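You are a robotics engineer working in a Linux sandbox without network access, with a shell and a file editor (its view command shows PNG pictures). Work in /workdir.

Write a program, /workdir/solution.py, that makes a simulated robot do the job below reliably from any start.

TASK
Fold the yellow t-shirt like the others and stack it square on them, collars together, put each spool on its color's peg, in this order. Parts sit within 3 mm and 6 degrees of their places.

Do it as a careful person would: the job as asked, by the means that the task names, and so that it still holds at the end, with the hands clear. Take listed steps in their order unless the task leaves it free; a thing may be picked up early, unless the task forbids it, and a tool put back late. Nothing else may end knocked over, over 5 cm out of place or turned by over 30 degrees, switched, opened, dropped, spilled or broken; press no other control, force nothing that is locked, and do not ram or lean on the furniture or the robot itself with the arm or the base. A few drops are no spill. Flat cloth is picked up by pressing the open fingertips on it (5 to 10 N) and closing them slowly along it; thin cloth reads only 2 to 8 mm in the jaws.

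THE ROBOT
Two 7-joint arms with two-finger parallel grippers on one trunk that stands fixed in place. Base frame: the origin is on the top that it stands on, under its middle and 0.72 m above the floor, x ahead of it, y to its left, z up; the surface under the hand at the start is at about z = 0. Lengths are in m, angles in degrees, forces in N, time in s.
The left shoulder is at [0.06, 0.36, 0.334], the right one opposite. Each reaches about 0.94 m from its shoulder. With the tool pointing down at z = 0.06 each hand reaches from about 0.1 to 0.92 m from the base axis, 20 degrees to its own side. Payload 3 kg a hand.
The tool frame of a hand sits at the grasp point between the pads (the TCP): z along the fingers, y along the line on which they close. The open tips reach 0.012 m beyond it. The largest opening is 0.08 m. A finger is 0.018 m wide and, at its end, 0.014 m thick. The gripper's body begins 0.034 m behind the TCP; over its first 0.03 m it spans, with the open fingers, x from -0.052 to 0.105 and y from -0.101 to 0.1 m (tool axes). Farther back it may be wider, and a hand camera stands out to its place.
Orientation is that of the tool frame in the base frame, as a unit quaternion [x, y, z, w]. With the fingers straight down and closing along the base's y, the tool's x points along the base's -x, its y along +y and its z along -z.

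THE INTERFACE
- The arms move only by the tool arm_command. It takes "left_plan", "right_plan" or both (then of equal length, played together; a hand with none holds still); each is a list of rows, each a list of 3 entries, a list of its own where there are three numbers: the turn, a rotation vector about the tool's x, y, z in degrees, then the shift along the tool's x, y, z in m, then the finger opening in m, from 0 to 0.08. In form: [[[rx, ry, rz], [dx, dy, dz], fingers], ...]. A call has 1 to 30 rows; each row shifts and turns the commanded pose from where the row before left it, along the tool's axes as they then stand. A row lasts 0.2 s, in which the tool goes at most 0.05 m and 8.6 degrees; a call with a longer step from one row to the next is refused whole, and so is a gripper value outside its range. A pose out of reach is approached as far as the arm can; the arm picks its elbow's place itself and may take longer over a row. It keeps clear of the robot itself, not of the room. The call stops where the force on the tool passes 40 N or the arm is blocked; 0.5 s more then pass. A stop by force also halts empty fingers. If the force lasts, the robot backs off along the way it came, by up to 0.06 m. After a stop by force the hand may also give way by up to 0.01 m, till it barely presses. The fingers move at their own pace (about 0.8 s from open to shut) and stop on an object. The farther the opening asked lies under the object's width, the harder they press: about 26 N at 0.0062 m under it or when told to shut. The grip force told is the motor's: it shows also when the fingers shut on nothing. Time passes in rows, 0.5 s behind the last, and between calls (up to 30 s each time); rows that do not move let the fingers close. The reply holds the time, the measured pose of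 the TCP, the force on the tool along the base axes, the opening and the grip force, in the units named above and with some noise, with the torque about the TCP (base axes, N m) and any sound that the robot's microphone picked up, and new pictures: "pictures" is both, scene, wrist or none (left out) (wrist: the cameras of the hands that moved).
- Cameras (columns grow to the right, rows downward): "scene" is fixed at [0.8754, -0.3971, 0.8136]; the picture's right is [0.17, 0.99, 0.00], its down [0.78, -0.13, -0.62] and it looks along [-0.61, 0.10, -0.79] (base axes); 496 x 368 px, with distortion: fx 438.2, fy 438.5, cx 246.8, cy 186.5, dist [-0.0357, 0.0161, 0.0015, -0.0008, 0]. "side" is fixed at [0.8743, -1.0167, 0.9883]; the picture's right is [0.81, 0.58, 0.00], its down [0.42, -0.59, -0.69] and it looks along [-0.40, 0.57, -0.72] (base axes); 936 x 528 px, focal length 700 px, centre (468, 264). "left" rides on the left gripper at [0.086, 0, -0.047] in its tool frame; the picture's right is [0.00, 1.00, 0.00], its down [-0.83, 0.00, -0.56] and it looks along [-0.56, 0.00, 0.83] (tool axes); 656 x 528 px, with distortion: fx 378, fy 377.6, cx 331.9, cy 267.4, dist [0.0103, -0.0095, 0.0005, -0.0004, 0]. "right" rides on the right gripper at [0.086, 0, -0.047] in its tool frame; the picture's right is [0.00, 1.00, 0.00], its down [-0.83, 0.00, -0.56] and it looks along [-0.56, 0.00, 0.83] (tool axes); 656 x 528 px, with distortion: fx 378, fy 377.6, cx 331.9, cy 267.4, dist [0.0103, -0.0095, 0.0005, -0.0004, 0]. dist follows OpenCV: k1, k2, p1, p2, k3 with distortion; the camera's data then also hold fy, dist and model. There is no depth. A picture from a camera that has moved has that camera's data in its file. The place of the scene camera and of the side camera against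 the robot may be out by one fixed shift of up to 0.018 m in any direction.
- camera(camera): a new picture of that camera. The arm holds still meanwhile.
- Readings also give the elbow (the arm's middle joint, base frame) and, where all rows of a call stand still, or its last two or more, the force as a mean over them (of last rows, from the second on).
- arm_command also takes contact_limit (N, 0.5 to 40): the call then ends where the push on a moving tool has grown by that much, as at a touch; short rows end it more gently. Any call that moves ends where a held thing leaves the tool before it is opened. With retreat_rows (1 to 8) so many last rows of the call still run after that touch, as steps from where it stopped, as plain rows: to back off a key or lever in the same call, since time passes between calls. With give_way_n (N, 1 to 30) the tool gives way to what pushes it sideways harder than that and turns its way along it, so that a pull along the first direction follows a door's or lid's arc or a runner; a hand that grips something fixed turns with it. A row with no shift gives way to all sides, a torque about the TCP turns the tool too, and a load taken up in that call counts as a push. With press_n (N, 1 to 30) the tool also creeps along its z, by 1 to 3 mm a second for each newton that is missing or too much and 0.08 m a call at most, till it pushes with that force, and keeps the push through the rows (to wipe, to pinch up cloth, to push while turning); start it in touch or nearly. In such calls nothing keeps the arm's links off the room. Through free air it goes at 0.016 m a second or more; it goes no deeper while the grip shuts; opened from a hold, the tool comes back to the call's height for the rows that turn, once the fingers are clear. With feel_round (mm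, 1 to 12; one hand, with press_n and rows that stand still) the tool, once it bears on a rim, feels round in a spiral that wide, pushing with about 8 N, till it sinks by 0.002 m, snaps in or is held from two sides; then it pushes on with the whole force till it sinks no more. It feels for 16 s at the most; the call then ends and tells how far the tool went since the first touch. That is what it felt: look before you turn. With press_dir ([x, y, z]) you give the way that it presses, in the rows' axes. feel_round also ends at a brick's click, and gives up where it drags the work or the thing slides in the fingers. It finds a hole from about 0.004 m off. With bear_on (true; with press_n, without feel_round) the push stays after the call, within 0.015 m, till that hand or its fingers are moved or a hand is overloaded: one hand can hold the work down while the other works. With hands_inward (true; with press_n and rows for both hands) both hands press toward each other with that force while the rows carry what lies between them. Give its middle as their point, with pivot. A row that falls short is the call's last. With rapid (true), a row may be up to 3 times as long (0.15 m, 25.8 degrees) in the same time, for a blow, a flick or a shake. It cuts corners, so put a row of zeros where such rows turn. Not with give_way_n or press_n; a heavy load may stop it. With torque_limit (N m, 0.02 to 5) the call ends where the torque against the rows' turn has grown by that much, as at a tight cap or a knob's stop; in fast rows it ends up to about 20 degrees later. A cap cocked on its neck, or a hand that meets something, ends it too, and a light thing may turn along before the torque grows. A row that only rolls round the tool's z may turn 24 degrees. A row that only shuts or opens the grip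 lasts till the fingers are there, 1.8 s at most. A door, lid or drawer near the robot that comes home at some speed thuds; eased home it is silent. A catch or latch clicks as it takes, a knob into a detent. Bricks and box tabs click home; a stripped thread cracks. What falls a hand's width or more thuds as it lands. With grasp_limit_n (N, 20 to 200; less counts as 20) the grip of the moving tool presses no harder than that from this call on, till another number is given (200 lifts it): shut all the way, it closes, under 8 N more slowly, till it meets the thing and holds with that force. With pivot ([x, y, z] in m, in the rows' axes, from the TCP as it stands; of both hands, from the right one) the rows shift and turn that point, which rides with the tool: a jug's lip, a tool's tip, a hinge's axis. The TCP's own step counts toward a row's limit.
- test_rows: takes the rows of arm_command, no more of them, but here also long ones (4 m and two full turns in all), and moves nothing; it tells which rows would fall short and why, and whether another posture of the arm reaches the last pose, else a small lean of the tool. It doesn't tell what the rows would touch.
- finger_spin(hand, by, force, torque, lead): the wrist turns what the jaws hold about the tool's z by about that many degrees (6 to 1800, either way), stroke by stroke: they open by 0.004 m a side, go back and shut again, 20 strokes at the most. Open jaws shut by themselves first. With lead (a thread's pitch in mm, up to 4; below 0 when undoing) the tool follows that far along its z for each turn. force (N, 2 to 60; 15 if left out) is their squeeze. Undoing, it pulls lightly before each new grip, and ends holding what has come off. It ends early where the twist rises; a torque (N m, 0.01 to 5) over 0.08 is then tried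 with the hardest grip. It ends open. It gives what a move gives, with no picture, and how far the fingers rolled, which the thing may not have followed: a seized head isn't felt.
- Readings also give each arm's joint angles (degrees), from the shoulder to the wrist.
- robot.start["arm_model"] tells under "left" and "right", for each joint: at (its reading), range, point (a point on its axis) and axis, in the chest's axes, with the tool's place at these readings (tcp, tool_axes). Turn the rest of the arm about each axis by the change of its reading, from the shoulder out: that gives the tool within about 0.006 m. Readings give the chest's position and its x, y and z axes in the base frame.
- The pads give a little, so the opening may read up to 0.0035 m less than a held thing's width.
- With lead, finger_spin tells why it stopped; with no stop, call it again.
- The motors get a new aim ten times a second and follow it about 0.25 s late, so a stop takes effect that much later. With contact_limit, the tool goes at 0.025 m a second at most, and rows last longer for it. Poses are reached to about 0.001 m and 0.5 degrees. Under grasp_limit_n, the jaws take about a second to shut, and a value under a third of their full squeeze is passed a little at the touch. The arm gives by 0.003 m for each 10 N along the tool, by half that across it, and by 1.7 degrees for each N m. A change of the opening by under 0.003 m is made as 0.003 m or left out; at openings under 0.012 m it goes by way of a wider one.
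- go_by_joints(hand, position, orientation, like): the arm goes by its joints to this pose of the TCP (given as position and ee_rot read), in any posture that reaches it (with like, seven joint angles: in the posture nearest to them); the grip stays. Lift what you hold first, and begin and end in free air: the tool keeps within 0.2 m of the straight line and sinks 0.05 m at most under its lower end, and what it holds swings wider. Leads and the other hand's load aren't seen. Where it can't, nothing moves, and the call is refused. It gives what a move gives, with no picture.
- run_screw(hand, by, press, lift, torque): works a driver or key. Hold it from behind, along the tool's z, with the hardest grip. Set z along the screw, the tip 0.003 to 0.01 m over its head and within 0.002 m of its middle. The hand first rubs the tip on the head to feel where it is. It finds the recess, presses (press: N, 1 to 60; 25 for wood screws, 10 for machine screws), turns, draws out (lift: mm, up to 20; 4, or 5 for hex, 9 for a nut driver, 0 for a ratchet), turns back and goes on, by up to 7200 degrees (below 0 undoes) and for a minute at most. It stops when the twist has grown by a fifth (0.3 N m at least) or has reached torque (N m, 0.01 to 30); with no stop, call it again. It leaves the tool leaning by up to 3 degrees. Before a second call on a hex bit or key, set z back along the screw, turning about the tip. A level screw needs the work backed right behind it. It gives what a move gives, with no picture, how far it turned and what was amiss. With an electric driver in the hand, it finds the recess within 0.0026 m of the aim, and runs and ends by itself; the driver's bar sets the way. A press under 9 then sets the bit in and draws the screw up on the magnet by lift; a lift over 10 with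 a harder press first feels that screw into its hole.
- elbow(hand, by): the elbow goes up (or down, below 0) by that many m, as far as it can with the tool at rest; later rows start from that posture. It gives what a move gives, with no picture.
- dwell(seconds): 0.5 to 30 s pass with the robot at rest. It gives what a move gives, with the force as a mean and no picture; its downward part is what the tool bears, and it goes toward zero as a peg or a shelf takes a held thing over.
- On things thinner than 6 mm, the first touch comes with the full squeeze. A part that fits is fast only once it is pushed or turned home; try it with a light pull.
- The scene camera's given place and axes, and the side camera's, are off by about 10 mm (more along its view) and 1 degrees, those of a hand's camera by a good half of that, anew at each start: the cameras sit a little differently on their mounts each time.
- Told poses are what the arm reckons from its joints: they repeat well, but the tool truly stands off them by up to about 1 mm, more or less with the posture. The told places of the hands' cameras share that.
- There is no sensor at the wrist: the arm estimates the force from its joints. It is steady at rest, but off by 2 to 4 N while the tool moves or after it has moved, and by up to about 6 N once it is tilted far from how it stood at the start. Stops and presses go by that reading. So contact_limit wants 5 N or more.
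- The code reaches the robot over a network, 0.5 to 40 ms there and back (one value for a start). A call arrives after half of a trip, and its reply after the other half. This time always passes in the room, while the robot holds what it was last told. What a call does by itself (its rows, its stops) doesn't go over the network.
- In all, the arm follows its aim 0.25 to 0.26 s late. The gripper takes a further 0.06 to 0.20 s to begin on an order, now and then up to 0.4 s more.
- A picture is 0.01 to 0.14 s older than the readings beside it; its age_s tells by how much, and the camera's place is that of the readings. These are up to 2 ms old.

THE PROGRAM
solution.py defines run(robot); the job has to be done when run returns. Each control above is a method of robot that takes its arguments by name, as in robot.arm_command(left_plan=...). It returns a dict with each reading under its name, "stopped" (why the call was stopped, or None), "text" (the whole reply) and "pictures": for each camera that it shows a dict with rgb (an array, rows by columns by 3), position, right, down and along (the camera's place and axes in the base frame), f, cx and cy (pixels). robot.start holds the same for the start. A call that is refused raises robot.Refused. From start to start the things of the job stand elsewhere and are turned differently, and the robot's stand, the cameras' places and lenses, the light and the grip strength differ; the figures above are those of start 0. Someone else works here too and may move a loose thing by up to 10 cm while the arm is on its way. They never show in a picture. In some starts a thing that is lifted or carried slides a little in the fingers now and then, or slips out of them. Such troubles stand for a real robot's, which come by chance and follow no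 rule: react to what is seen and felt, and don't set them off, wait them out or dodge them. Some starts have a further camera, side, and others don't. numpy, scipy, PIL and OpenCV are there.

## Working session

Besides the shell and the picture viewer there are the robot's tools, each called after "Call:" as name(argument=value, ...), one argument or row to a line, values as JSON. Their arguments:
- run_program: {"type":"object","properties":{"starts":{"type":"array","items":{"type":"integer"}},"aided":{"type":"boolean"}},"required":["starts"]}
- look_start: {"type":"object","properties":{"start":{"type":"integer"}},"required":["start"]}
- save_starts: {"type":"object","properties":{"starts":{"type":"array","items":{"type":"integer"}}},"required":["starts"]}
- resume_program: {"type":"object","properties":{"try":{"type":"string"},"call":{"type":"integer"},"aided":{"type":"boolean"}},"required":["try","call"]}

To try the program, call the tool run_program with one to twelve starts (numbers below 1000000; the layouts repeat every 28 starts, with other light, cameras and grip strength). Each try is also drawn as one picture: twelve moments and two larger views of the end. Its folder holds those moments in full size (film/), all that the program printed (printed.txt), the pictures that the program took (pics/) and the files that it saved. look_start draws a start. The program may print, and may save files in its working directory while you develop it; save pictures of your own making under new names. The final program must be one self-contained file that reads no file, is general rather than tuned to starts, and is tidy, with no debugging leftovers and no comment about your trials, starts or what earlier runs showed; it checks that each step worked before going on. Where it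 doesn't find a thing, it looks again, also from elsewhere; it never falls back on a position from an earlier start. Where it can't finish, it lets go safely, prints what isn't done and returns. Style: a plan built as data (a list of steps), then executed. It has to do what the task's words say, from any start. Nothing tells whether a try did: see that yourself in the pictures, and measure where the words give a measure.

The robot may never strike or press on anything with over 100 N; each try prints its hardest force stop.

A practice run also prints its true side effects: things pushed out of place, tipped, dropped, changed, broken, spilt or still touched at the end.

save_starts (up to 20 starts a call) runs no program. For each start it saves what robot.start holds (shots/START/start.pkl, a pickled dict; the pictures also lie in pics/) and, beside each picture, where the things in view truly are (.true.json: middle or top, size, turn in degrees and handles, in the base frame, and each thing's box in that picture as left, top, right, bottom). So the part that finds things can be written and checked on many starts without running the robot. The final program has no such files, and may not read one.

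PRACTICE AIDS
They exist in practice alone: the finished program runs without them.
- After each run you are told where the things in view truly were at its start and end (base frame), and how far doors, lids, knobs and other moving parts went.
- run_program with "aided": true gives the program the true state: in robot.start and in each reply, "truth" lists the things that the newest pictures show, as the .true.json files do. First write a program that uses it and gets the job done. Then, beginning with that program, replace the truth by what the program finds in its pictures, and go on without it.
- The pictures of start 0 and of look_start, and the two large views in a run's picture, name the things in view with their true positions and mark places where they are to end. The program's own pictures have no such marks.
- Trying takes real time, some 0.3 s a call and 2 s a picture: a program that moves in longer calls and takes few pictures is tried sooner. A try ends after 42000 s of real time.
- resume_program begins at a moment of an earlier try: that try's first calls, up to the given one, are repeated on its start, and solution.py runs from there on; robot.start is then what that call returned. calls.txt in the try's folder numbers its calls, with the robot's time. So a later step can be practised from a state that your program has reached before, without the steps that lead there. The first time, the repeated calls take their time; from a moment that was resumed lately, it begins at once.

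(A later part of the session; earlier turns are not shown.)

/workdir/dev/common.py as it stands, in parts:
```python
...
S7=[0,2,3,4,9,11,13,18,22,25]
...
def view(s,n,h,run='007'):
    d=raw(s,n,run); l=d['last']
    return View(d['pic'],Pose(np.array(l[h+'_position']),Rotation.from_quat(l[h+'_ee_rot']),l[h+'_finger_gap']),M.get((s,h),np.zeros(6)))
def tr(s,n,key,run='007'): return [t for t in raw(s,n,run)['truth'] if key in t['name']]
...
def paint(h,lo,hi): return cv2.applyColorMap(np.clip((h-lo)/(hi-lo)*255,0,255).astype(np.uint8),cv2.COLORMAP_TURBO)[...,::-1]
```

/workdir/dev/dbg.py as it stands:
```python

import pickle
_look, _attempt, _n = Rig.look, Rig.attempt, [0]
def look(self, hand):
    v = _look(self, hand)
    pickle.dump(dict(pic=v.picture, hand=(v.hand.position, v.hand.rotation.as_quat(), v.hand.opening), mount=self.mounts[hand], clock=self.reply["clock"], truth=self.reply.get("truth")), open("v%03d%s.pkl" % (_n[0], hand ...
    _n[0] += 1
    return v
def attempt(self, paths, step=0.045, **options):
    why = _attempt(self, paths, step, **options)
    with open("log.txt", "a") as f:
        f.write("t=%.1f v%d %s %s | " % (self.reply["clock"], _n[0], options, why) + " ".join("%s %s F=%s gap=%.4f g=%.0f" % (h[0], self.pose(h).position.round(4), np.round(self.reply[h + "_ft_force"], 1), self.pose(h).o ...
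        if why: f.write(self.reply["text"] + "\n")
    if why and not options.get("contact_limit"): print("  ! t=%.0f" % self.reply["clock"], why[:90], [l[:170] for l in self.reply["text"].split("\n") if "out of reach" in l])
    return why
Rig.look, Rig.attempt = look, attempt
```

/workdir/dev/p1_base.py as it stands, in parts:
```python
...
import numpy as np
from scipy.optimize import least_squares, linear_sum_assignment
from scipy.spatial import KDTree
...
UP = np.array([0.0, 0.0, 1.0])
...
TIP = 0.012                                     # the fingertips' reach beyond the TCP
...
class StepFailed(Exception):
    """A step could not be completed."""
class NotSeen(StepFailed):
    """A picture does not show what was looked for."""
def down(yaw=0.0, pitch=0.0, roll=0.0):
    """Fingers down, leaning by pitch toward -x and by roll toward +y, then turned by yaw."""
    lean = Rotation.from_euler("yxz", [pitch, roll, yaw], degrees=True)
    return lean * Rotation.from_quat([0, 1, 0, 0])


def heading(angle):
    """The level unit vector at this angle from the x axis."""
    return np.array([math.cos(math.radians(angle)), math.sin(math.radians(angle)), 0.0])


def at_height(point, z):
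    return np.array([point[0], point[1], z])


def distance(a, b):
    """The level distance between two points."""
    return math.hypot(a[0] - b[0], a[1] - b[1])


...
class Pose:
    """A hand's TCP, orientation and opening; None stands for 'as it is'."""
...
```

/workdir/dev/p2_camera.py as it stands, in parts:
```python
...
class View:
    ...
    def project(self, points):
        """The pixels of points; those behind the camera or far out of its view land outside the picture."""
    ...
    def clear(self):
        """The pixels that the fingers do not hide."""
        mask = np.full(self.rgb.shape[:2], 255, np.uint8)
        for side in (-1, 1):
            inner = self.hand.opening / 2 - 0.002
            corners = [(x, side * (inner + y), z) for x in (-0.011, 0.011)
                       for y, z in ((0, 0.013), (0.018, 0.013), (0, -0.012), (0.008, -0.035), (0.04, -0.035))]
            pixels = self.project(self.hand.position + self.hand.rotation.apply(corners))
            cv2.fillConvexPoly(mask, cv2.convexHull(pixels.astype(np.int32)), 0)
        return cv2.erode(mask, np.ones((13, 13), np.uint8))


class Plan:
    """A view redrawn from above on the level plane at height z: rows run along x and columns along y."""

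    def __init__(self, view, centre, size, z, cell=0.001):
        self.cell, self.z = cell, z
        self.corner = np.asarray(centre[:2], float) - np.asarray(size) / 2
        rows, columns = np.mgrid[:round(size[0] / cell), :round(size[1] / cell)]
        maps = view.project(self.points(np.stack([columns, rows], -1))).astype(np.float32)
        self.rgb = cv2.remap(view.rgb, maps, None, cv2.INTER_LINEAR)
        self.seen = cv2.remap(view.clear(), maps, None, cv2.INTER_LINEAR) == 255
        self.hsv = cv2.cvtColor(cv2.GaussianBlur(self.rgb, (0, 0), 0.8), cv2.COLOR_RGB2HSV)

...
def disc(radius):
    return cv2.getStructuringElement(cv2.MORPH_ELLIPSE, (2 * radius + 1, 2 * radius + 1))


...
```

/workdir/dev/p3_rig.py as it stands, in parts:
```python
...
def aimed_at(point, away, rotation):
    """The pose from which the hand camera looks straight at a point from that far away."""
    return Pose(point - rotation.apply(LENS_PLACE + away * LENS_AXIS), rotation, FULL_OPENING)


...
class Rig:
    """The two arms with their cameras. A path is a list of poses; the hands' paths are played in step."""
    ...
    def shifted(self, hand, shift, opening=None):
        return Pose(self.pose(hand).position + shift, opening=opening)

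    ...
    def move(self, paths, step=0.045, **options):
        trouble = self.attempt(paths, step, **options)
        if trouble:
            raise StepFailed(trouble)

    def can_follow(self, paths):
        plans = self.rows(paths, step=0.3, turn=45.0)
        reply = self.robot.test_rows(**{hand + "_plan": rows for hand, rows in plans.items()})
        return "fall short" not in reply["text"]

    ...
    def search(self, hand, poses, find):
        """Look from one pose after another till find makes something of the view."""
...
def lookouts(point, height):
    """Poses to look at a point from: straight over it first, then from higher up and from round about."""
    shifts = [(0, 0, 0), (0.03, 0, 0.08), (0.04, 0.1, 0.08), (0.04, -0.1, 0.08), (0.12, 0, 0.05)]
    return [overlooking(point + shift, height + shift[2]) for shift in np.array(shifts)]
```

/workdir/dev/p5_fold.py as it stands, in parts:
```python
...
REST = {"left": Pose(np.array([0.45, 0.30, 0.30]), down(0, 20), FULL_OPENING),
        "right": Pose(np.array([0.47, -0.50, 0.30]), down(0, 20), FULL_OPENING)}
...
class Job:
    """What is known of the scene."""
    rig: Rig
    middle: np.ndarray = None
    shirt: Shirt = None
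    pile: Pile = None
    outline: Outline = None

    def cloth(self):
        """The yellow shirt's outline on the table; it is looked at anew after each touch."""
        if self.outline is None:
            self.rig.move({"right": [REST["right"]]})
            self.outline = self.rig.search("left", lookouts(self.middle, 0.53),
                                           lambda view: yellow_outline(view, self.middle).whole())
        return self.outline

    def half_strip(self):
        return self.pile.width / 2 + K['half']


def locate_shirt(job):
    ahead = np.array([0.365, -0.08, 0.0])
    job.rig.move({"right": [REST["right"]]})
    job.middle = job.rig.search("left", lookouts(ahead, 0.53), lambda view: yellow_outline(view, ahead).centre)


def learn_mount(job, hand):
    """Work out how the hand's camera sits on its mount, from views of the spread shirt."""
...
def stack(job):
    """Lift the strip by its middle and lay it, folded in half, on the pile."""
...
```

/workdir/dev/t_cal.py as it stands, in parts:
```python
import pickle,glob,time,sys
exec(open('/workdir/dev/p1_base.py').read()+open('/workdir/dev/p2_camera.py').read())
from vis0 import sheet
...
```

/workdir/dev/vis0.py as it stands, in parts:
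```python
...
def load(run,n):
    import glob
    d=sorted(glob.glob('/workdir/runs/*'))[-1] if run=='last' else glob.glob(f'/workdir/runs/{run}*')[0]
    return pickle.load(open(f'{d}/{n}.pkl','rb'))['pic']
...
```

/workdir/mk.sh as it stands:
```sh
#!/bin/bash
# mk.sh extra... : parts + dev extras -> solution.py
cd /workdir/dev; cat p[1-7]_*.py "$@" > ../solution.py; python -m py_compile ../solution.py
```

View /workdir/pics/a.png

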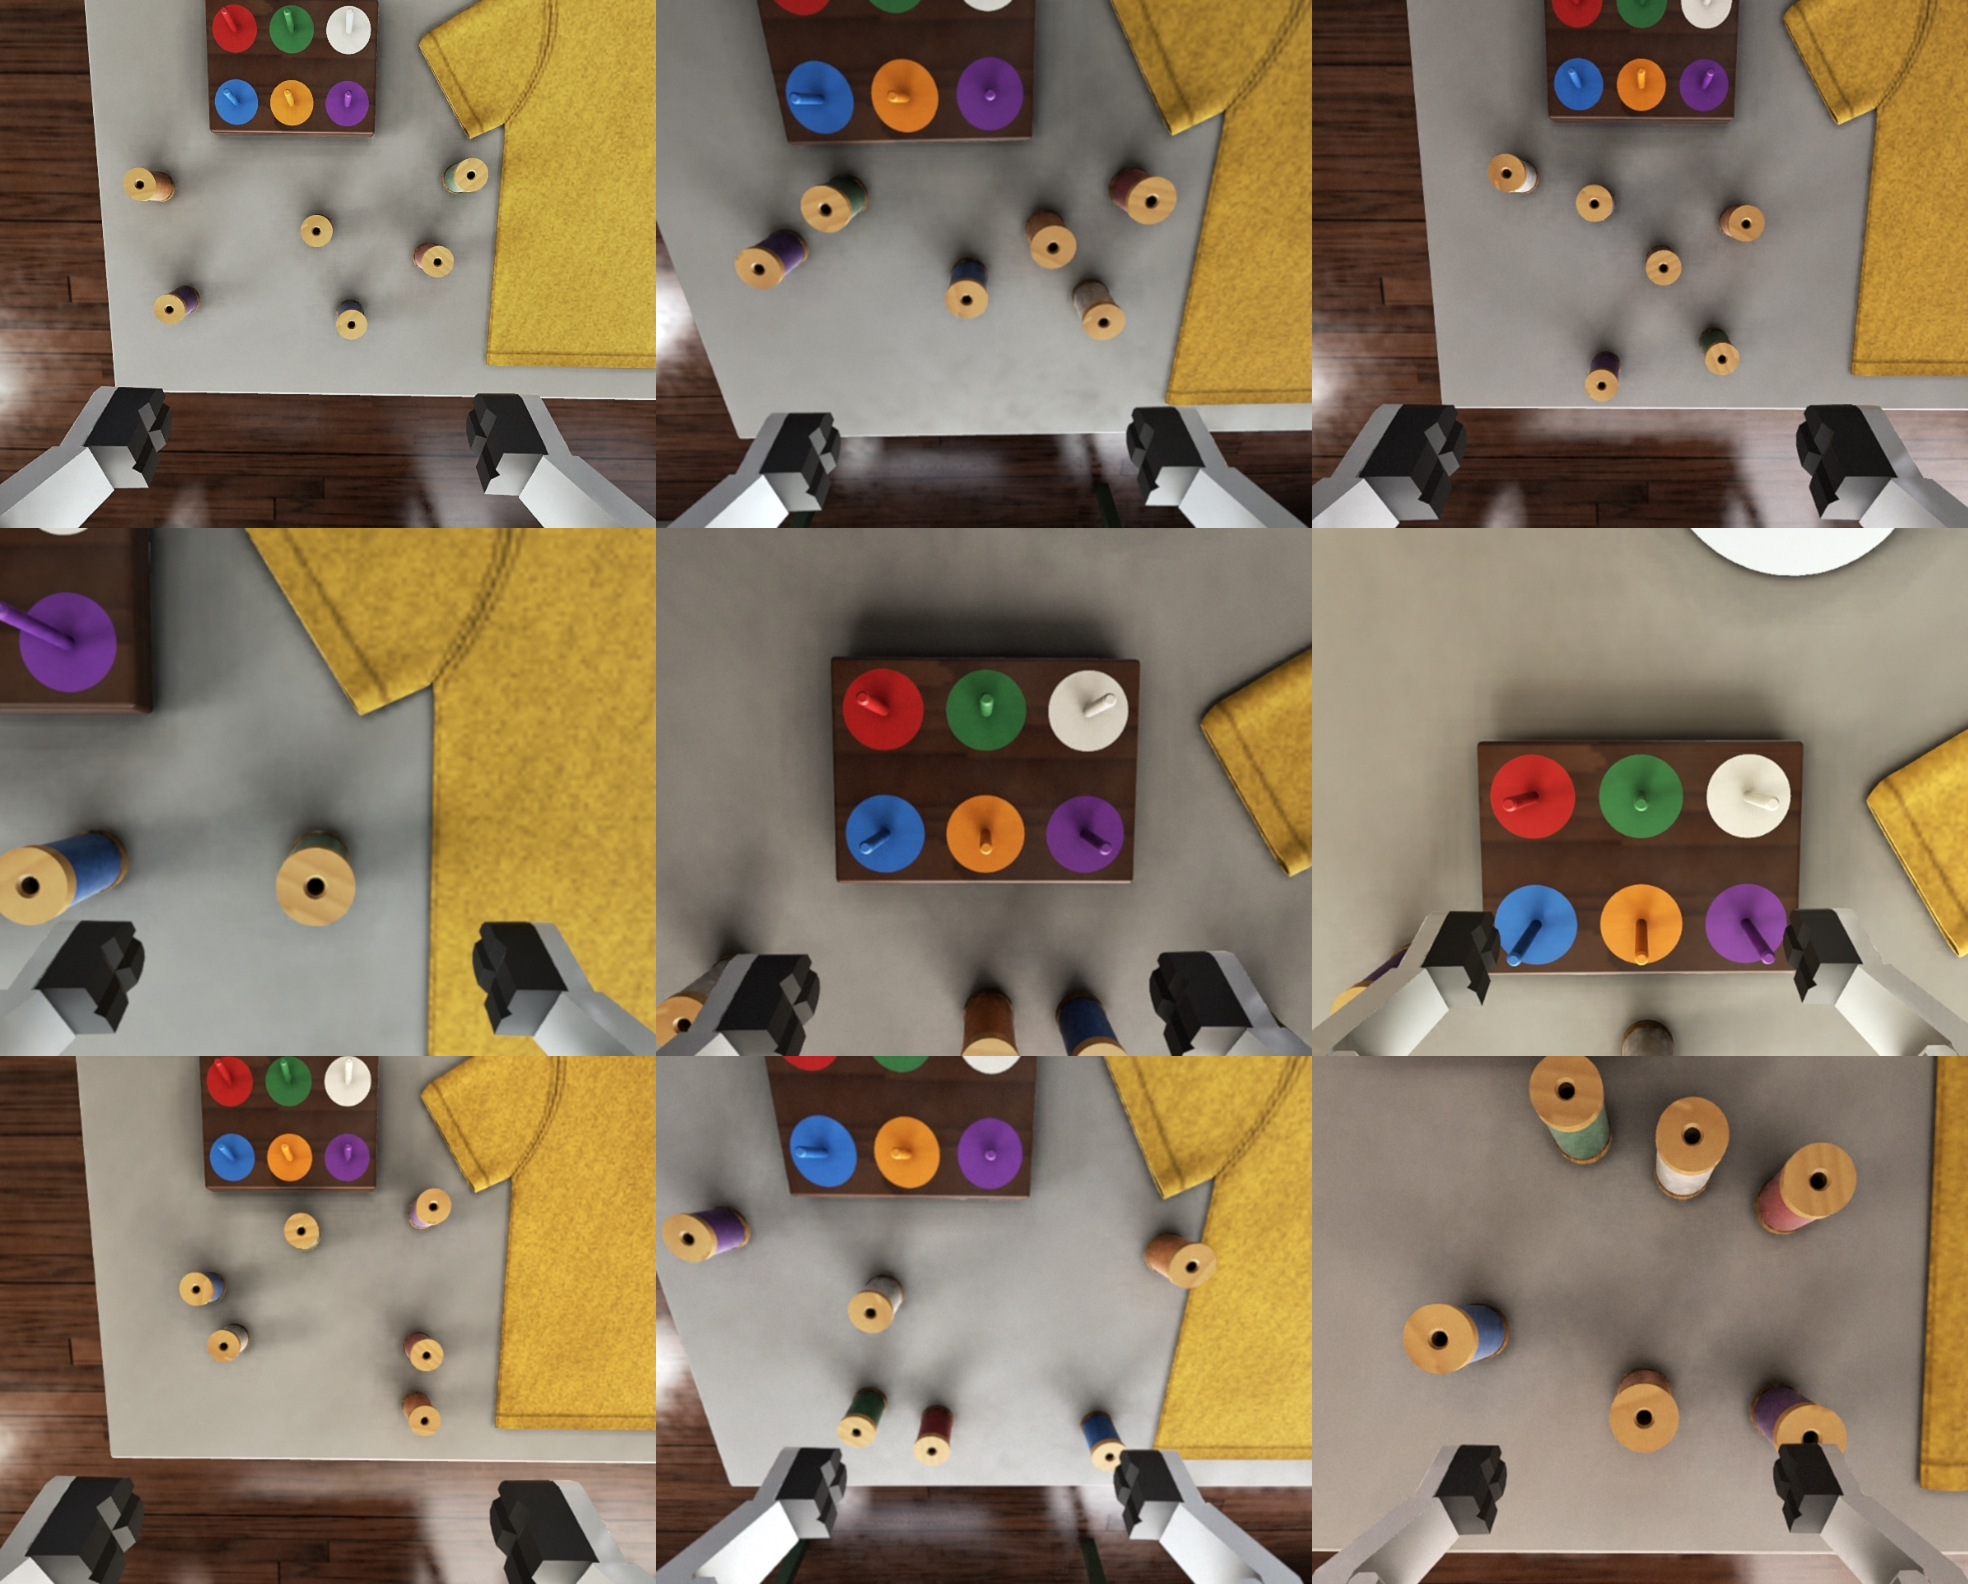

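```bash
cd /workdir/dev; python - <<'E'
s=open('p2_camera.py').read()
s=s.replace('''        return cv2.erode(mask, np.ones((13, 13), np.uint8))
''','''        return cv2.erode(mask, np.ones((13, 13), np.uint8))

    def sample(self, points):
        """The colours at a grid of points, and which of the points are in sight."""
        pixels = self.project(points).astype(np.float32)
        return (cv2.remap(self.rgb, pixels, None, cv2.INTER_LINEAR),
                cv2.remap(self.clear(), pixels, None, cv2.INTER_LINEAR) == 255)
''')
s=s.replace('''        maps = view.project(self.points(np.stack([columns, rows], -1))).astype(np.float32)
        self.rgb = cv2.remap(view.rgb, maps, None, cv2.INTER_LINEAR)
        self.seen = cv2.remap(view.clear(), maps, None, cv2.INTER_LINEAR) == 255
''','''        self.rgb, self.seen = view.sample(self.points(np.stack([columns, rows], -1)))
''')
open('p2_camera.py','w').write(s)
E
cat > p6_parts.py <<'E'


# ---------------------------------------------------------------- finding spools and pegs

SPOOL_RADIUS, SPOOL_HEIGHT = 0.0155, 0.044
DISC_RADIUS, BOARD_HEIGHT, PEG_HEIGHT = 0.021, 0.021, 0.057     # each peg stands on a disc of its colour
SPOKES = np.array([heading(angle) for angle in range(0, 360, 4)])


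def ring(centre, radii):
    return centre + SPOKES[:, None] * np.reshape(radii, (-1, 1))


def fit_circle(view, centre, radius):
    """The centre of the level circle of that radius near a point, and the share of its rim that shows."""
    for slack in (0.004, 0.0015):
        radii = np.arange(radius - slack, radius + slack, 0.0001)
        rgb, seen = view.sample(ring(centre, radii))
        change = np.linalg.norm(gaussian_filter1d(rgb.astype(float), 3, axis=1, order=1), axis=2)
        usable = seen.all(axis=1) & (change.max(axis=1) > 0.8)
        if usable.sum() < 20:
            return centre, 0.0
        rim = SPOKES[usable, :2] * radii[change.argmax(axis=1)][usable, None]
        fit = least_squares(lambda shift: np.linalg.norm(rim - shift, axis=1) - radius, np.zeros(2),
                            loss="cauchy", f_scale=slack / 6, x_scale=0.001)
        centre = centre + np.append(fit.x, 0)
    return centre, (np.abs(fit.fun) < 0.0006).sum() / len(SPOKES)


def peaks(plan, score, least, apart):
    """The places where the score is over least and the best within apart."""
    best = cv2.dilate(score, disc(round(apart / plan.cell)))
    found = []
    for point in plan.points(np.argwhere((score == best) & (score > least))[:, ::-1]):
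        if all(distance(point, other) > apart for other in found):
            found.append(point)
    return found


def ring_mean(plan, values, inner, outer):
    reach = math.ceil(outer / plan.cell)
    radii = np.hypot(*np.mgrid[-reach:reach + 1, -reach:reach + 1]) * plan.cell
    kernel = ((radii >= inner) & (radii <= outer)).astype(np.float32)
    return cv2.filter2D(values.astype(np.float32), -1, kernel / kernel.sum())


def is_wood(hsv):
    return (hsv[..., 0] >= 7) & (hsv[..., 0] <= 27) & (hsv[..., 1] > 55) & (hsv[..., 2] > 70)


def spool_tops(view, centre):
    """The tops of the spools that stand on the table: light wooden discs with a dark hole."""
    plan = Plan(view, centre, (0.6, 0.7), SPOOL_HEIGHT)
    bright = plan.hsv[..., 2]
    hole = 1 - ring_mean(plan, bright, 0, 0.002) / (ring_mean(plan, bright, 0.007, 0.012) + 1)
    wooden = ring_mean(plan, is_wood(plan.hsv) & plan.seen, 0.007, 0.012)
    fits = [fit_circle(view, point, SPOOL_RADIUS) for point in peaks(plan, hole * (wooden > 0.7) * plan.seen, 0.3, 0.015)]
    return [top for top, share in fits if share > 0.45]


def thread_samples(view, top, others):
    """The colours of a standing spool's thread, where no spool's top hides it."""
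    toward = at_height(view.position - top, 0)
    facing = SPOKES[SPOKES @ toward > 0.75 * np.linalg.norm(toward)]
    points = at_height(top, 0) + 0.9 * SPOOL_RADIUS * facing[:, None] + np.arange(0.009, 0.034, 0.001)[:, None] * UP
    rgb, seen = view.sample(points)
    for z in (SPOOL_HEIGHT - 0.006, SPOOL_HEIGHT):
        over = points + (view.position - points) * ((z - points[..., 2:]) / (view.position[2] - points[..., 2:]))
        for other in [top] + others:
            seen &= np.linalg.norm((over - other)[..., :2], axis=-1) > SPOOL_RADIUS + 0.0005
    return rgb[seen]


@dataclass(eq=False)
class Peg:
    foot: np.ndarray
    colour: np.ndarray
    filled: bool = False


def find_pegs(view, centre):
    """The pegs' feet and colours: bright discs on a dark board."""
    plan = Plan(view, centre, (0.6, 0.6), BOARD_HEIGHT)
    bright = plan.hsv[..., 2]
    step = 1 - ring_mean(plan, bright, DISC_RADIUS + 0.001, DISC_RADIUS + 0.004) / (
        ring_mean(plan, bright, DISC_RADIUS - 0.004, DISC_RADIUS - 0.001) + 1)
    fits = [fit_circle(view, point, DISC_RADIUS) for point in peaks(plan, step * plan.seen, 0.2, DISC_RADIUS)]
    return [Peg(foot, np.median(view.sample(ring(foot, [0.012, 0.015, 0.018]))[0], axis=(0, 1)))
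            for foot, share in fits if share > 0.65]
E
sed -i 's/^from scipy.optimize/from scipy.ndimage import gaussian_filter1d\nfrom scipy.optimize/' p1_base.py
cat > t_g.py <<'E'
from common import *
np.set_printoptions(linewidth=200,suppress=True)
COL={}
for s in S7:
    line=[];errs=[]
    for n in ['sp0','sp1','sp2','near0','near1']:
        v=view(s,n,'right'); T=[t for t in tr(s,n,'darning')]
        t0=time.time(); tops=spool_tops(v,[0.44,-0.5]); dt=time.time()-t0
        ok=0;fp=0
        for p in tops:
            t=min(T,key=lambda t:distance(t['centre'],p))
            if distance(t['centre'],p)<0.005:
                ok+=1; errs.append((p-t['centre'])[:2])
                c=thread_samples(v,p,[q for q in tops if q is not p])
                if len(c)>40: COL.setdefault(s,[]).append((t['name'].split()[0],np.median(c,0),len(c)))
            else: fp+=1
        line.append("%s %d/%d fp%d"%(n,ok,len(T),fp))
    P=[find_pegs(view(s,n,'right'),[0.3,-0.5]) for n in ('board0','board1')]
    yb=tr(s,'board0','peg board')[0]['centre'][1]
    print(s,*line,'err',(np.mean(errs,0)*1000).round(1),(np.std(errs,0)*1000).round(1),'pegs',[len(p) for p in P],"%.2fs"%dt)
    for p in P: print('     ',[tuple(((q.foot[:2]-[0.28,yb])*1000).round(1).tolist()) for q in sorted(p,key=lambda q:(round(q.foot[0]*20),q.foot[1]))])
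    COL[s,'peg']=[q.colour for q in sorted(P[0],key=lambda q:(round(q.foot[0]*20),q.foot[1]))]
pickle.dump(COL,open('col.pkl','wb'))
E
python t_g.py
```

```text
0 sp0 6/6 fp0 sp1 5/6 fp0 sp2 6/6 fp0 near0 3/6 fp0 near1 3/6 fp0 err [0.8 0.1] [0.4 0.5] pegs [6, 6] 0.12s
      [(-32.7, -53.8), (-32.6, 0.4), (-32.5, 54.7), (33.6, -54.0), (33.7, 0.3), (33.8, 54.6)]
      [(-32.5, -53.8), (-32.4, 0.5), (-32.3, 54.7), (33.9, -53.9), (34.0, 0.4), (34.1, 54.5)]
2 sp0 6/6 fp0 sp1 6/6 fp0 sp2 6/6 fp0 near0 4/6 fp0 near1 2/6 fp0 err [-0.5  0.5] [0.5 0.4] pegs [6, 6] 0.13s
      [(-33.3, -54.2), (-33.6, 0.1), (-34.0, 54.4), (33.0, -53.8), (32.7, 0.4), (32.5, 54.7)]
      [(-32.8, -53.8), (-33.1, 0.5), (-33.4, 54.7), (33.5, -53.2), (33.3, 0.9), (33.0, 55.1)]
3 sp0 6/6 fp0 sp1 6/6 fp0 sp2 6/6 fp0 near0 3/6 fp0 near1 2/6 fp0 err [-0.3  1.3] [0.6 0.5] pegs [6, 6] 0.12s
      [(-33.4, -53.3), (-33.6, 0.9), (-33.9, 55.2), (32.9, -53.0), (32.7, 1.2), (32.4, 55.5)]
      [(-32.9, -53.3), (-33.2, 1.0), (-33.4, 55.3), (33.4, -53.0), (33.2, 1.2), (33.0, 55.5)]
4 sp0 5/6 fp0 sp1 4/6 fp0 sp2 5/6 fp0 near0 2/6 fp0 near1 2/6 fp0 err [-0.6 -1.8] [0.2 0.3] pegs [6, 6] 0.18s
      [(-33.7, -55.5), (-33.5, -1.2), (-33.2, 53.3), (33.1, -56.0), (33.0, -1.6), (33.1, 53.0)]
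      [(-33.3, -56.0), (-33.1, -1.4), (-33.3, 53.0), (33.2, -55.7), (33.2, -1.3), (33.4, 52.8)]
9 sp0 6/6 fp0 sp1 6/6 fp1 sp2 6/6 fp0 near0 3/6 fp0 near1 3/6 fp0 err [-1.   0.4] [0.3 0.4] pegs [6, 6] 0.13s
      [(-34.3, -54.3), (-34.4, 0.0), (-34.6, 54.3), (32.2, -54.3), (31.9, 0.1), (31.9, 54.6)]
      [(-33.9, -54.0), (-34.0, 0.3), (-33.9, 55.0), (32.5, -53.8), (32.4, 0.4), (32.4, 54.7)]
11 sp0 6/6 fp0 sp1 5/6 fp1 sp2 6/6 fp0 near0 3/6 fp0 near1 1/6 fp0 err [-1.8 -0.8] [0.6 0.4] pegs [6, 6] 0.20s
      [(-35.0, -54.9), (-34.9, -0.2), (-34.6, 54.2), (31.3, -55.1), (31.9, -0.7), (31.9, 54.0)]
      [(-34.4, -55.3), (-34.2, -0.1), (-34.3, 54.1), (32.2, -55.0), (32.4, -0.9), (32.7, 53.8)]
13 sp0 6/6 fp0 sp1 6/6 fp0 sp2 6/6 fp0 near0 1/6 fp0 near1 3/6 fp0 err [ 0.8 -2. ] [1.  0.7] pegs [6, 6] 0.13s
      [(-33.3, -54.7), (-32.8, -0.6), (-32.2, 53.5), (32.9, -55.5), (33.4, -1.3), (34.0, 53.0)]
      [(-33.1, -55.2), (-32.6, -1.0), (-32.1, 53.2), (33.2, -56.0), (33.7, -1.7), (34.3, 52.5)]
18 sp0 6/6 fp0 sp1 5/6 fp0 sp2 6/6 fp0 near0 3/6 fp0 near1 1/6 fp0 err [-0.9  1. ] [0.4 0.3] pegs [6, 6] 0.12s
      [(-33.7, -53.4), (-33.7, 0.9), (-33.6, 55.0), (32.9, -53.3), (32.5, 1.0), (32.7, 55.3)]
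      [(-33.7, -53.4), (-33.8, 1.0), (-33.8, 55.1), (32.6, -53.0), (32.5, 1.0), (32.6, 55.1)]
22 sp0 6/6 fp0 sp1 6/6 fp0 sp2 6/6 fp0 near0 4/6 fp0 near1 5/6 fp0 err [ 0.3 -1. ] [0.5 0.4] pegs [6, 6] 0.15s
      [(-33.2, -55.0), (-33.2, -0.7), (-33.2, 53.5), (33.2, -55.1), (33.2, -0.7), (33.2, 53.6)]
      [(-32.9, -55.1), (-32.8, -0.8), (-32.8, 53.6), (33.5, -54.9), (33.6, -0.8), (33.7, 53.3)]
25 sp0 6/6 fp0 sp1 6/6 fp0 sp2 6/6 fp0 near0 2/6 fp0 near1 1/6 fp0 err [0.4 1.2] [0.4 0.2] pegs [6, 6] 0.20s
      [(-32.9, -52.8), (-32.9, 1.4), (-33.0, 55.7), (33.4, -52.9), (33.4, 1.5), (33.3, 55.8)]
      [(-32.9, -53.0), (-33.0, 1.3), (-33.0, 55.6), (33.4, -52.9), (33.4, 1.3), (33.4, 55.5)]
```

```bash
cd /workdir/dev; cat > t_h.py <<'E'
from common import *
np.set_printoptions(linewidth=200,suppress=True)
for s,n in ((9,'sp1'),(11,'sp1'),(4,'sp0'),(4,'sp1'),(0,'sp1'),(18,'sp1')):
    v=view(s,n,'right'); T=tr(s,n,'darning'); tops=spool_tops(v,[0.44,-0.5])
    print(s,n,'fp',[p.round(3) for p in tops if min(distance(t['centre'],p) for t in T)>0.005],'miss',[(t['name'][:5],t['centre'],v.project(at_height(t['centre'],.044)).round()) for t in T if min(distance(t['centre'],p) for p in tops)>0.005])
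COL=pickle.load(open('col.pkl','rb'))
names=['red','green','white','blue','orange','purple']
img=np.full((900,1800,3),255,np.uint8)
def ch(c): 
    l=np.log(np.asarray(c,float)+4); return np.array([l[0]-l[1],l[2]-l[1]])
cols=dict(red=(255,0,0),green=(0,160,0),white=(120,120,120),blue=(0,0,255),orange=(255,150,0),purple=(160,0,200))
for s in S7:
    w=COL[s,'peg'][2]
    for k in (0,1):
        f=lambda c: tuple(int(x) for x in ((ch(c)-k*ch(w))*[220,-220]+[900*k+350,450]))
        for n,c,m in COL[s]: cv2.circle(img,f(c),4,cols[n],-1)
        for n,c in zip(names,COL[s,'peg']): cv2.circle(img,f(c),9,cols[n],2)
cv2.imwrite('../pics/a.png',cv2.resize(img,None,fx=.8,fy=.8,interpolation=cv2.INTER_AREA)[...,::-1])
E
python t_h.py
```

```text
9 sp1 fp [array([ 0.319, -0.273,  0.044])] miss []
11 sp1 fp [array([ 0.474, -0.431,  0.044])] miss [('red d', [0.533, -0.512, 0.022], array([178., 379.]))]
4 sp0 fp [] miss [('purpl', [0.583, -0.278, 0.022], array([549., 375.]))]
4 sp1 fp [] miss [('red d', [0.297, -0.572, 0.022], array([-22.,  31.])), ('purpl', [0.583, -0.278, 0.022], array([462., 430.]))]
0 sp1 fp [] miss [('purpl', [0.517, -0.661, 0.022], array([109., 364.]))]
18 sp1 fp [] miss [('blue ', [0.548, -0.38, 0.022], array([453., 401.]))]
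```

View /workdir/pics/a.png

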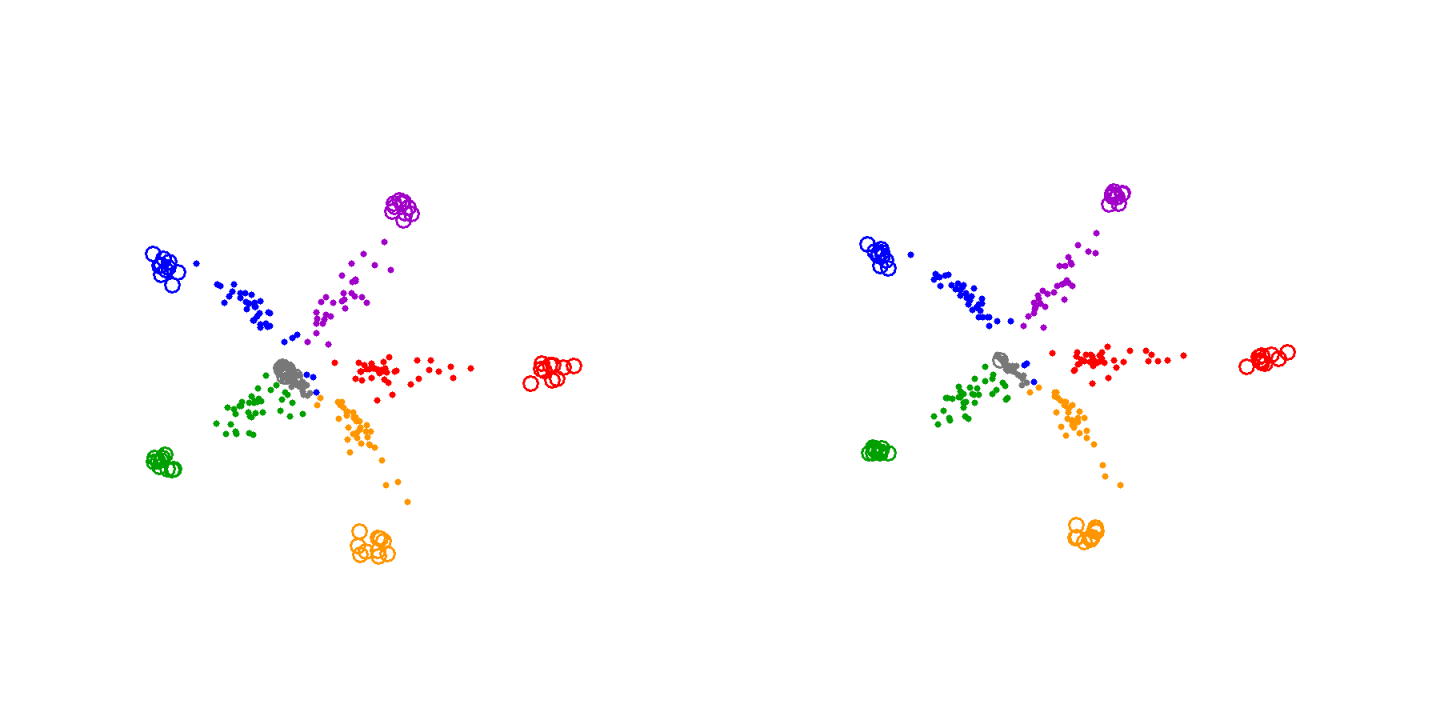

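```bash
cd /workdir/dev
python - <<'E'
s=open('p6_parts.py').read()
s=s.replace('''    fits = [fit_circle(view, point, SPOOL_RADIUS) for point in peaks(plan, hole * (wooden > 0.7) * plan.seen, 0.3, 0.015)]
    return [top for top, share in fits if share > 0.45]
''','''    tops = []
    for point in peaks(plan, hole * (wooden > 0.8) * plan.seen, 0.3, 0.015):
        top, share = fit_circle(view, point, SPOOL_RADIUS)
        if share > 0.45 and distance(top, point) < 0.0025:
            tops.append(top)
    return tops
''')
s=s.replace('''    filled: bool = False

''','''    filled: bool = False

    @property
    def name(self):
        hue, saturation, _ = cv2.cvtColor(np.uint8([[self.colour]]), cv2.COLOR_RGB2HSV)[0, 0].astype(int)
        hues = {"red": 0, "orange": 15, "yellow": 28, "green": 65, "blue": 108, "purple": 140}
        return "white" if saturation < 70 else min(hues, key=lambda name: abs((hue - hues[name] + 90) % 180 - 90))

''',1)
s+='''

def tint(colour):
    """A colour's leaning to red and to blue, whatever its brightness."""
    red, green, blue = np.log(np.asarray(colour, float) + 4)
    return np.array([red - green, blue - green])


def match_colours(threads, pegs):
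    """The index of the thread that belongs to each empty peg; thread is paler than a peg's paint."""
    white = min((tint(peg.colour) for peg in pegs), key=np.linalg.norm)
    empty = [peg for peg in pegs if not peg.filled]
    unlike = np.array([[np.sum((tint(thread) - white - 0.4 * (tint(peg.colour) - white)) ** 2) for thread in threads]
                       for peg in empty]).reshape(len(empty), len(threads))
    return {empty[row]: column for row, column in zip(*linear_sum_assignment(unlike))}
'''
open('p6_parts.py','w').write(s)
s=open('p5_fold.py').read()
s=s.replace('''    outline: Outline = None

''','''    outline: Outline = None
    pegs: list = ()
    spools: dict = None

''',1)
open('p5_fold.py','w').write(s)
E
cat > p7_spools.py <<'E'


# ---------------------------------------------------------------- spools

SPOOL_PITCH = 30.0          # leaning the fingers back lets the right hand reach the pegs close to its shoulder
SPOOL_OPENING = 0.044
GRIP_DEPTH = 0.007          # the TCP's depth under a spool's top
CARRY_HEIGHT = 0.075        # a carried spool's foot clears the spools on the pegs
UNDERSIDE = np.array(       # points on the open fingers and on the lower face of the hand, in the tool frame
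    [(x, side * (SPOOL_OPENING / 2 + y), z) for x in (-0.009, 0.009) for side in (-1, 1)
     for y, z in ((0, TIP), (0.015, TIP), (0.022, -0.006))]
    + [(x, y, -0.034) for x in (-0.024, 0.024) for y in np.linspace(-0.1, 0.1, 15)]
    + [(-0.052, y, -0.055) for y in np.linspace(-0.04, 0.04, 5)])


def board_middle(job):
    return np.mean([peg.foot for peg in job.pegs], axis=0)


def measure_pegs(job):
    def whole_board(view):
        pegs = find_pegs(view, near)
        if len(pegs) < max(count, 1):
            raise NotSeen("the pegs are not all in view")
        return pegs

    rig, near, count = job.rig, job.middle + [-0.05, -0.38, 0], 0
    rig.move({"left": [REST["left"]]})
    pegs = rig.search("right", lookouts(near, 0.4), whole_board)
    near, count = np.mean([peg.foot for peg in pegs], axis=0), len(pegs)
    job.pegs = sorted(rig.search("right", lookouts(near, 0.27), whole_board), key=lambda peg: peg.foot[0])


def survey(job):
    """Find the spools that stand on the table, and tell by their thread which peg each belongs to."""
    rig, field = job.rig, at_height(board_middle(job), 0.02) + [0.17, 0, 0]
    wanted = sum(not peg.filled for peg in job.pegs)
    poses = lookouts(field + [0.02, 0, 0], 0.46)
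    poses[1:1] = [aimed_at(field + [0.01, 0, 0], 0.38, down(0, 28, roll)) for roll in (30, -30)]
    views, tops = [], []
    for pose in poses:
        rig.attempt({"right": [pose]})
        views.append(rig.look("right"))
        tops += [top for top in spool_tops(views[-1], field)
                 if all(distance(top, other) > 0.025 for other in tops + [peg.foot for peg in job.pegs])]
        threads = [np.concatenate([thread_samples(view, top, tops) for view in views]) for top in tops]
        if len(views) >= 3 and len(tops) >= wanted and min(map(len, threads)) > 100:
            break
    known = [(top, np.median(thread, axis=0)) for top, thread in zip(tops, threads) if len(thread)]
    job.spools = {peg: known[index][0] for peg, index in match_colours([thread for _, thread in known], job.pegs).items()}


def clearance(job, pose, spool):
    """How near the hand at that pose comes to a peg or to another spool."""
    points = pose.position + pose.rotation.apply(UNDERSIDE)
    tops = [top for top in job.spools.values() if top is not spool]
    tops += [at_height(peg.foot, BOARD_HEIGHT + SPOOL_HEIGHT) for peg in job.pegs if distance(peg.foot, pose.position) > 0.01]
    return min([distance(point, top) - SPOOL_RADIUS for top in tops for point in points if point[2] < top[2] + 0.004],
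               default=math.inf)


def free_poses(job, position, spool):
    """Poses with the TCP at a position, the ones with room round the hand and the least turn first."""
    poses = [Pose(position, down(yaw, SPOOL_PITCH), SPOOL_OPENING) for yaw in sorted(range(-100, 61, 10), key=lambda yaw: abs(yaw + 21))]
    return sorted(poses, key=lambda pose: -min(clearance(job, pose, spool), 0.01))


def raised(pose, height):
    return replace(pose, position=pose.position + height * UP)


def first_in_reach(rig, poses, height):
    """The first of the poses that the right hand can come down to from that much higher."""
    for pose in poses:
        if rig.can_follow({"right": [raised(pose, height), pose]}):
            return pose
    raise StepFailed("a place is out of reach")


def top_in_hand(rig, view, expected):
    """The held spool's top as seen from the TCP, in the tool frame."""
    hand = rig.pose("right")
    top, share = fit_circle(view, hand.position + hand.rotation.apply(expected), SPOOL_RADIUS)
    print("      in hand", (hand.rotation.inv().apply(top - hand.position) * 1000).round(1), round(share, 2), round(hand.opening, 4)) if K.get('v') else 0  # DEV
    if share < 0.35 or hand.opening < 0.02:
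        raise StepFailed("the spool is not in the fingers")
    return hand.rotation.inv().apply(top - hand.position)


def pick_spool(job, peg):
    """Grip the peg's spool and lift it; returns where its top is in the tool frame."""
    rig = job.rig
    if job.spools is None or peg not in job.spools:
        survey(job)
    if peg not in job.spools:
        raise NotSeen("its spool is nowhere to be seen")
    spool = job.spools[peg]
    grip = first_in_reach(rig, free_poses(job, spool - GRIP_DEPTH * UP, spool), 0.07)
    rig.move({"right": [raised(grip, 0.09), raised(grip, 0.045)]})
    tops = [top for top in spool_tops(rig.look("right"), spool) if all(distance(top, other.foot) > 0.025 for other in job.pegs)]
    top = min(tops, key=lambda top: distance(top, spool), default=None)
    if top is None or distance(top, spool) > 0.008 or any(
            min(distance(top, known) for known in job.spools.values()) > 0.008 for top in tops):
        raise NotSeen("the spools no longer stand where they did")
    grip = replace(grip, position=top - GRIP_DEPTH * UP)
    rig.move({"right": [raised(grip, 0.025)]})
    rig.move({"right": [grip]}, contact_limit=10)
    rig.move({"right": [Pose(opening=0.033), Pose(opening=0.0), Pose()]})
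    hold = top_in_hand(rig, rig.look("right"), grip.rotation.inv().apply(at_height(top, SPOOL_HEIGHT) - rig.pose("right").position))
    del job.spools[peg]
    rig.move({"right": [rig.shifted("right", CARRY_HEIGHT * UP)]}, step=0.03)
    return hold


def seat_spool(job, peg):
    rig = job.rig
    hold = pick_spool(job, peg)
    seat = first_in_reach(rig, free_poses(job, peg.foot + (SPOOL_HEIGHT - GRIP_DEPTH) * UP, None), 0.055)
    seat.opening = None
    aside = 0.03 * at_height(-seat.rotation.apply([1, 0, 0]), 0)
    rig.move({"right": [Pose(seat.position + aside + 0.055 * UP, seat.rotation)]}, step=0.035)
    view = rig.look("right")
    hold = top_in_hand(rig, view, hold)
    foot, share = fit_circle(view, peg.foot, DISC_RADIUS)
    print("      peg", ((foot - peg.foot) * 1000).round(1), round(share, 2)) if K.get('v') else 0  # DEV
    if share < 0.4:
        raise NotSeen("the peg is no longer where it was")
    seat.position = foot + SPOOL_HEIGHT * UP - seat.rotation.apply(hold)
    rig.move({"right": [raised(seat, 0.055), raised(seat, PEG_HEIGHT - BOARD_HEIGHT + 0.006)]}, step=0.02)
    rig.look("right")  # DEV
    rig.attempt({"right": [raised(seat, -0.003)]}, contact_limit=6)
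    short = rig.pose("right").position[2] - seat.position[2]
    if short > 0.006:
        print("   feel", round(short, 4))  # DEV
        rig.attempt({"right": [Pose()] * 10}, press_n=8, feel_round=5, press_dir=seat.rotation.inv().apply(-UP).tolist())
    rig.look("right")  # DEV
    if rig.pose("right").position[2] - seat.position[2] > 0.015:
        raise StepFailed("the spool does not go on the peg")
    rig.move({"right": [Pose(opening=0.04), Pose(), rig.shifted("right", 0.06 * UP)]}, step=0.03)
    top, share = fit_circle(rig.look("right"), foot + SPOOL_HEIGHT * UP, SPOOL_RADIUS)
    print("   ", peg.name, "short %.1f" % (short * 1000), ((top - foot)[:2] * 1000).round(1), round(share, 2))  # DEV
    if share < 0.4 or distance(top, foot) > 0.003:
        raise StepFailed("the spool does not sit on the peg")
    peg.filled = True
E
cat > e9.py <<'E'
K = dict(v=0)
def run(robot):
    job = Job(Rig(robot)); rig = job.rig
    locate_shirt(job); learn_mount(job, "right"); measure_pegs(job)
    for peg in job.pegs:
        for _ in range(3):
            try:
                seat_spool(job, peg); break
            except StepFailed as e:
                print("  !!", peg.name, "t=%.0f" % rig.reply["clock"], e)
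                job.spools = None
                if rig.pose("right").opening < 0.035 and rig.pose("right").opening > 0.02:
                    rig.look("right"); return
                rig.attempt({"right": [Pose(at_height(rig.pose("right").position, 0.16))]})
    rig.move({"right": [REST["right"]]})
E
python t_g.py | grep -v "^   "; cd ..; ./mk.sh dbg.py e9.py
```

```text
0 sp0 6/6 fp0 sp1 5/6 fp0 sp2 6/6 fp0 near0 3/6 fp0 near1 3/6 fp0 err [0.8 0.1] [0.4 0.5] pegs [6, 6] 0.17s
2 sp0 6/6 fp0 sp1 6/6 fp0 sp2 6/6 fp0 near0 4/6 fp0 near1 2/6 fp0 err [-0.5  0.5] [0.5 0.4] pegs [6, 6] 0.19s
3 sp0 6/6 fp0 sp1 6/6 fp0 sp2 6/6 fp0 near0 3/6 fp0 near1 2/6 fp0 err [-0.3  1.3] [0.6 0.5] pegs [6, 6] 0.13s
4 sp0 5/6 fp0 sp1 4/6 fp0 sp2 5/6 fp0 near0 2/6 fp0 near1 2/6 fp0 err [-0.6 -1.8] [0.2 0.3] pegs [6, 6] 0.12s
9 sp0 6/6 fp0 sp1 6/6 fp1 sp2 6/6 fp0 near0 3/6 fp0 near1 3/6 fp0 err [-1.   0.4] [0.3 0.4] pegs [6, 6] 0.18s
11 sp0 6/6 fp0 sp1 5/6 fp0 sp2 6/6 fp0 near0 2/6 fp0 near1 1/6 fp0 err [-1.8 -0.8] [0.6 0.4] pegs [6, 6] 0.30s
13 sp0 6/6 fp0 sp1 6/6 fp0 sp2 6/6 fp0 near0 0/6 fp0 near1 3/6 fp0 err [ 0.9 -1.9] [1.  0.7] pegs [6, 6] 0.17s
18 sp0 6/6 fp0 sp1 5/6 fp0 sp2 6/6 fp0 near0 3/6 fp0 near1 1/6 fp0 err [-0.9  1. ] [0.4 0.3] pegs [6, 6] 0.15s
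22 sp0 6/6 fp0 sp1 6/6 fp0 sp2 6/6 fp0 near0 4/6 fp0 near1 5/6 fp0 err [ 0.3 -1. ] [0.5 0.4] pegs [6, 6] 0.24s
25 sp0 6/6 fp0 sp1 6/6 fp0 sp2 6/6 fp0 near0 2/6 fp0 near1 1/6 fp0 err [0.4 1.2] [0.4 0.2] pegs [6, 6] 0.21s
```

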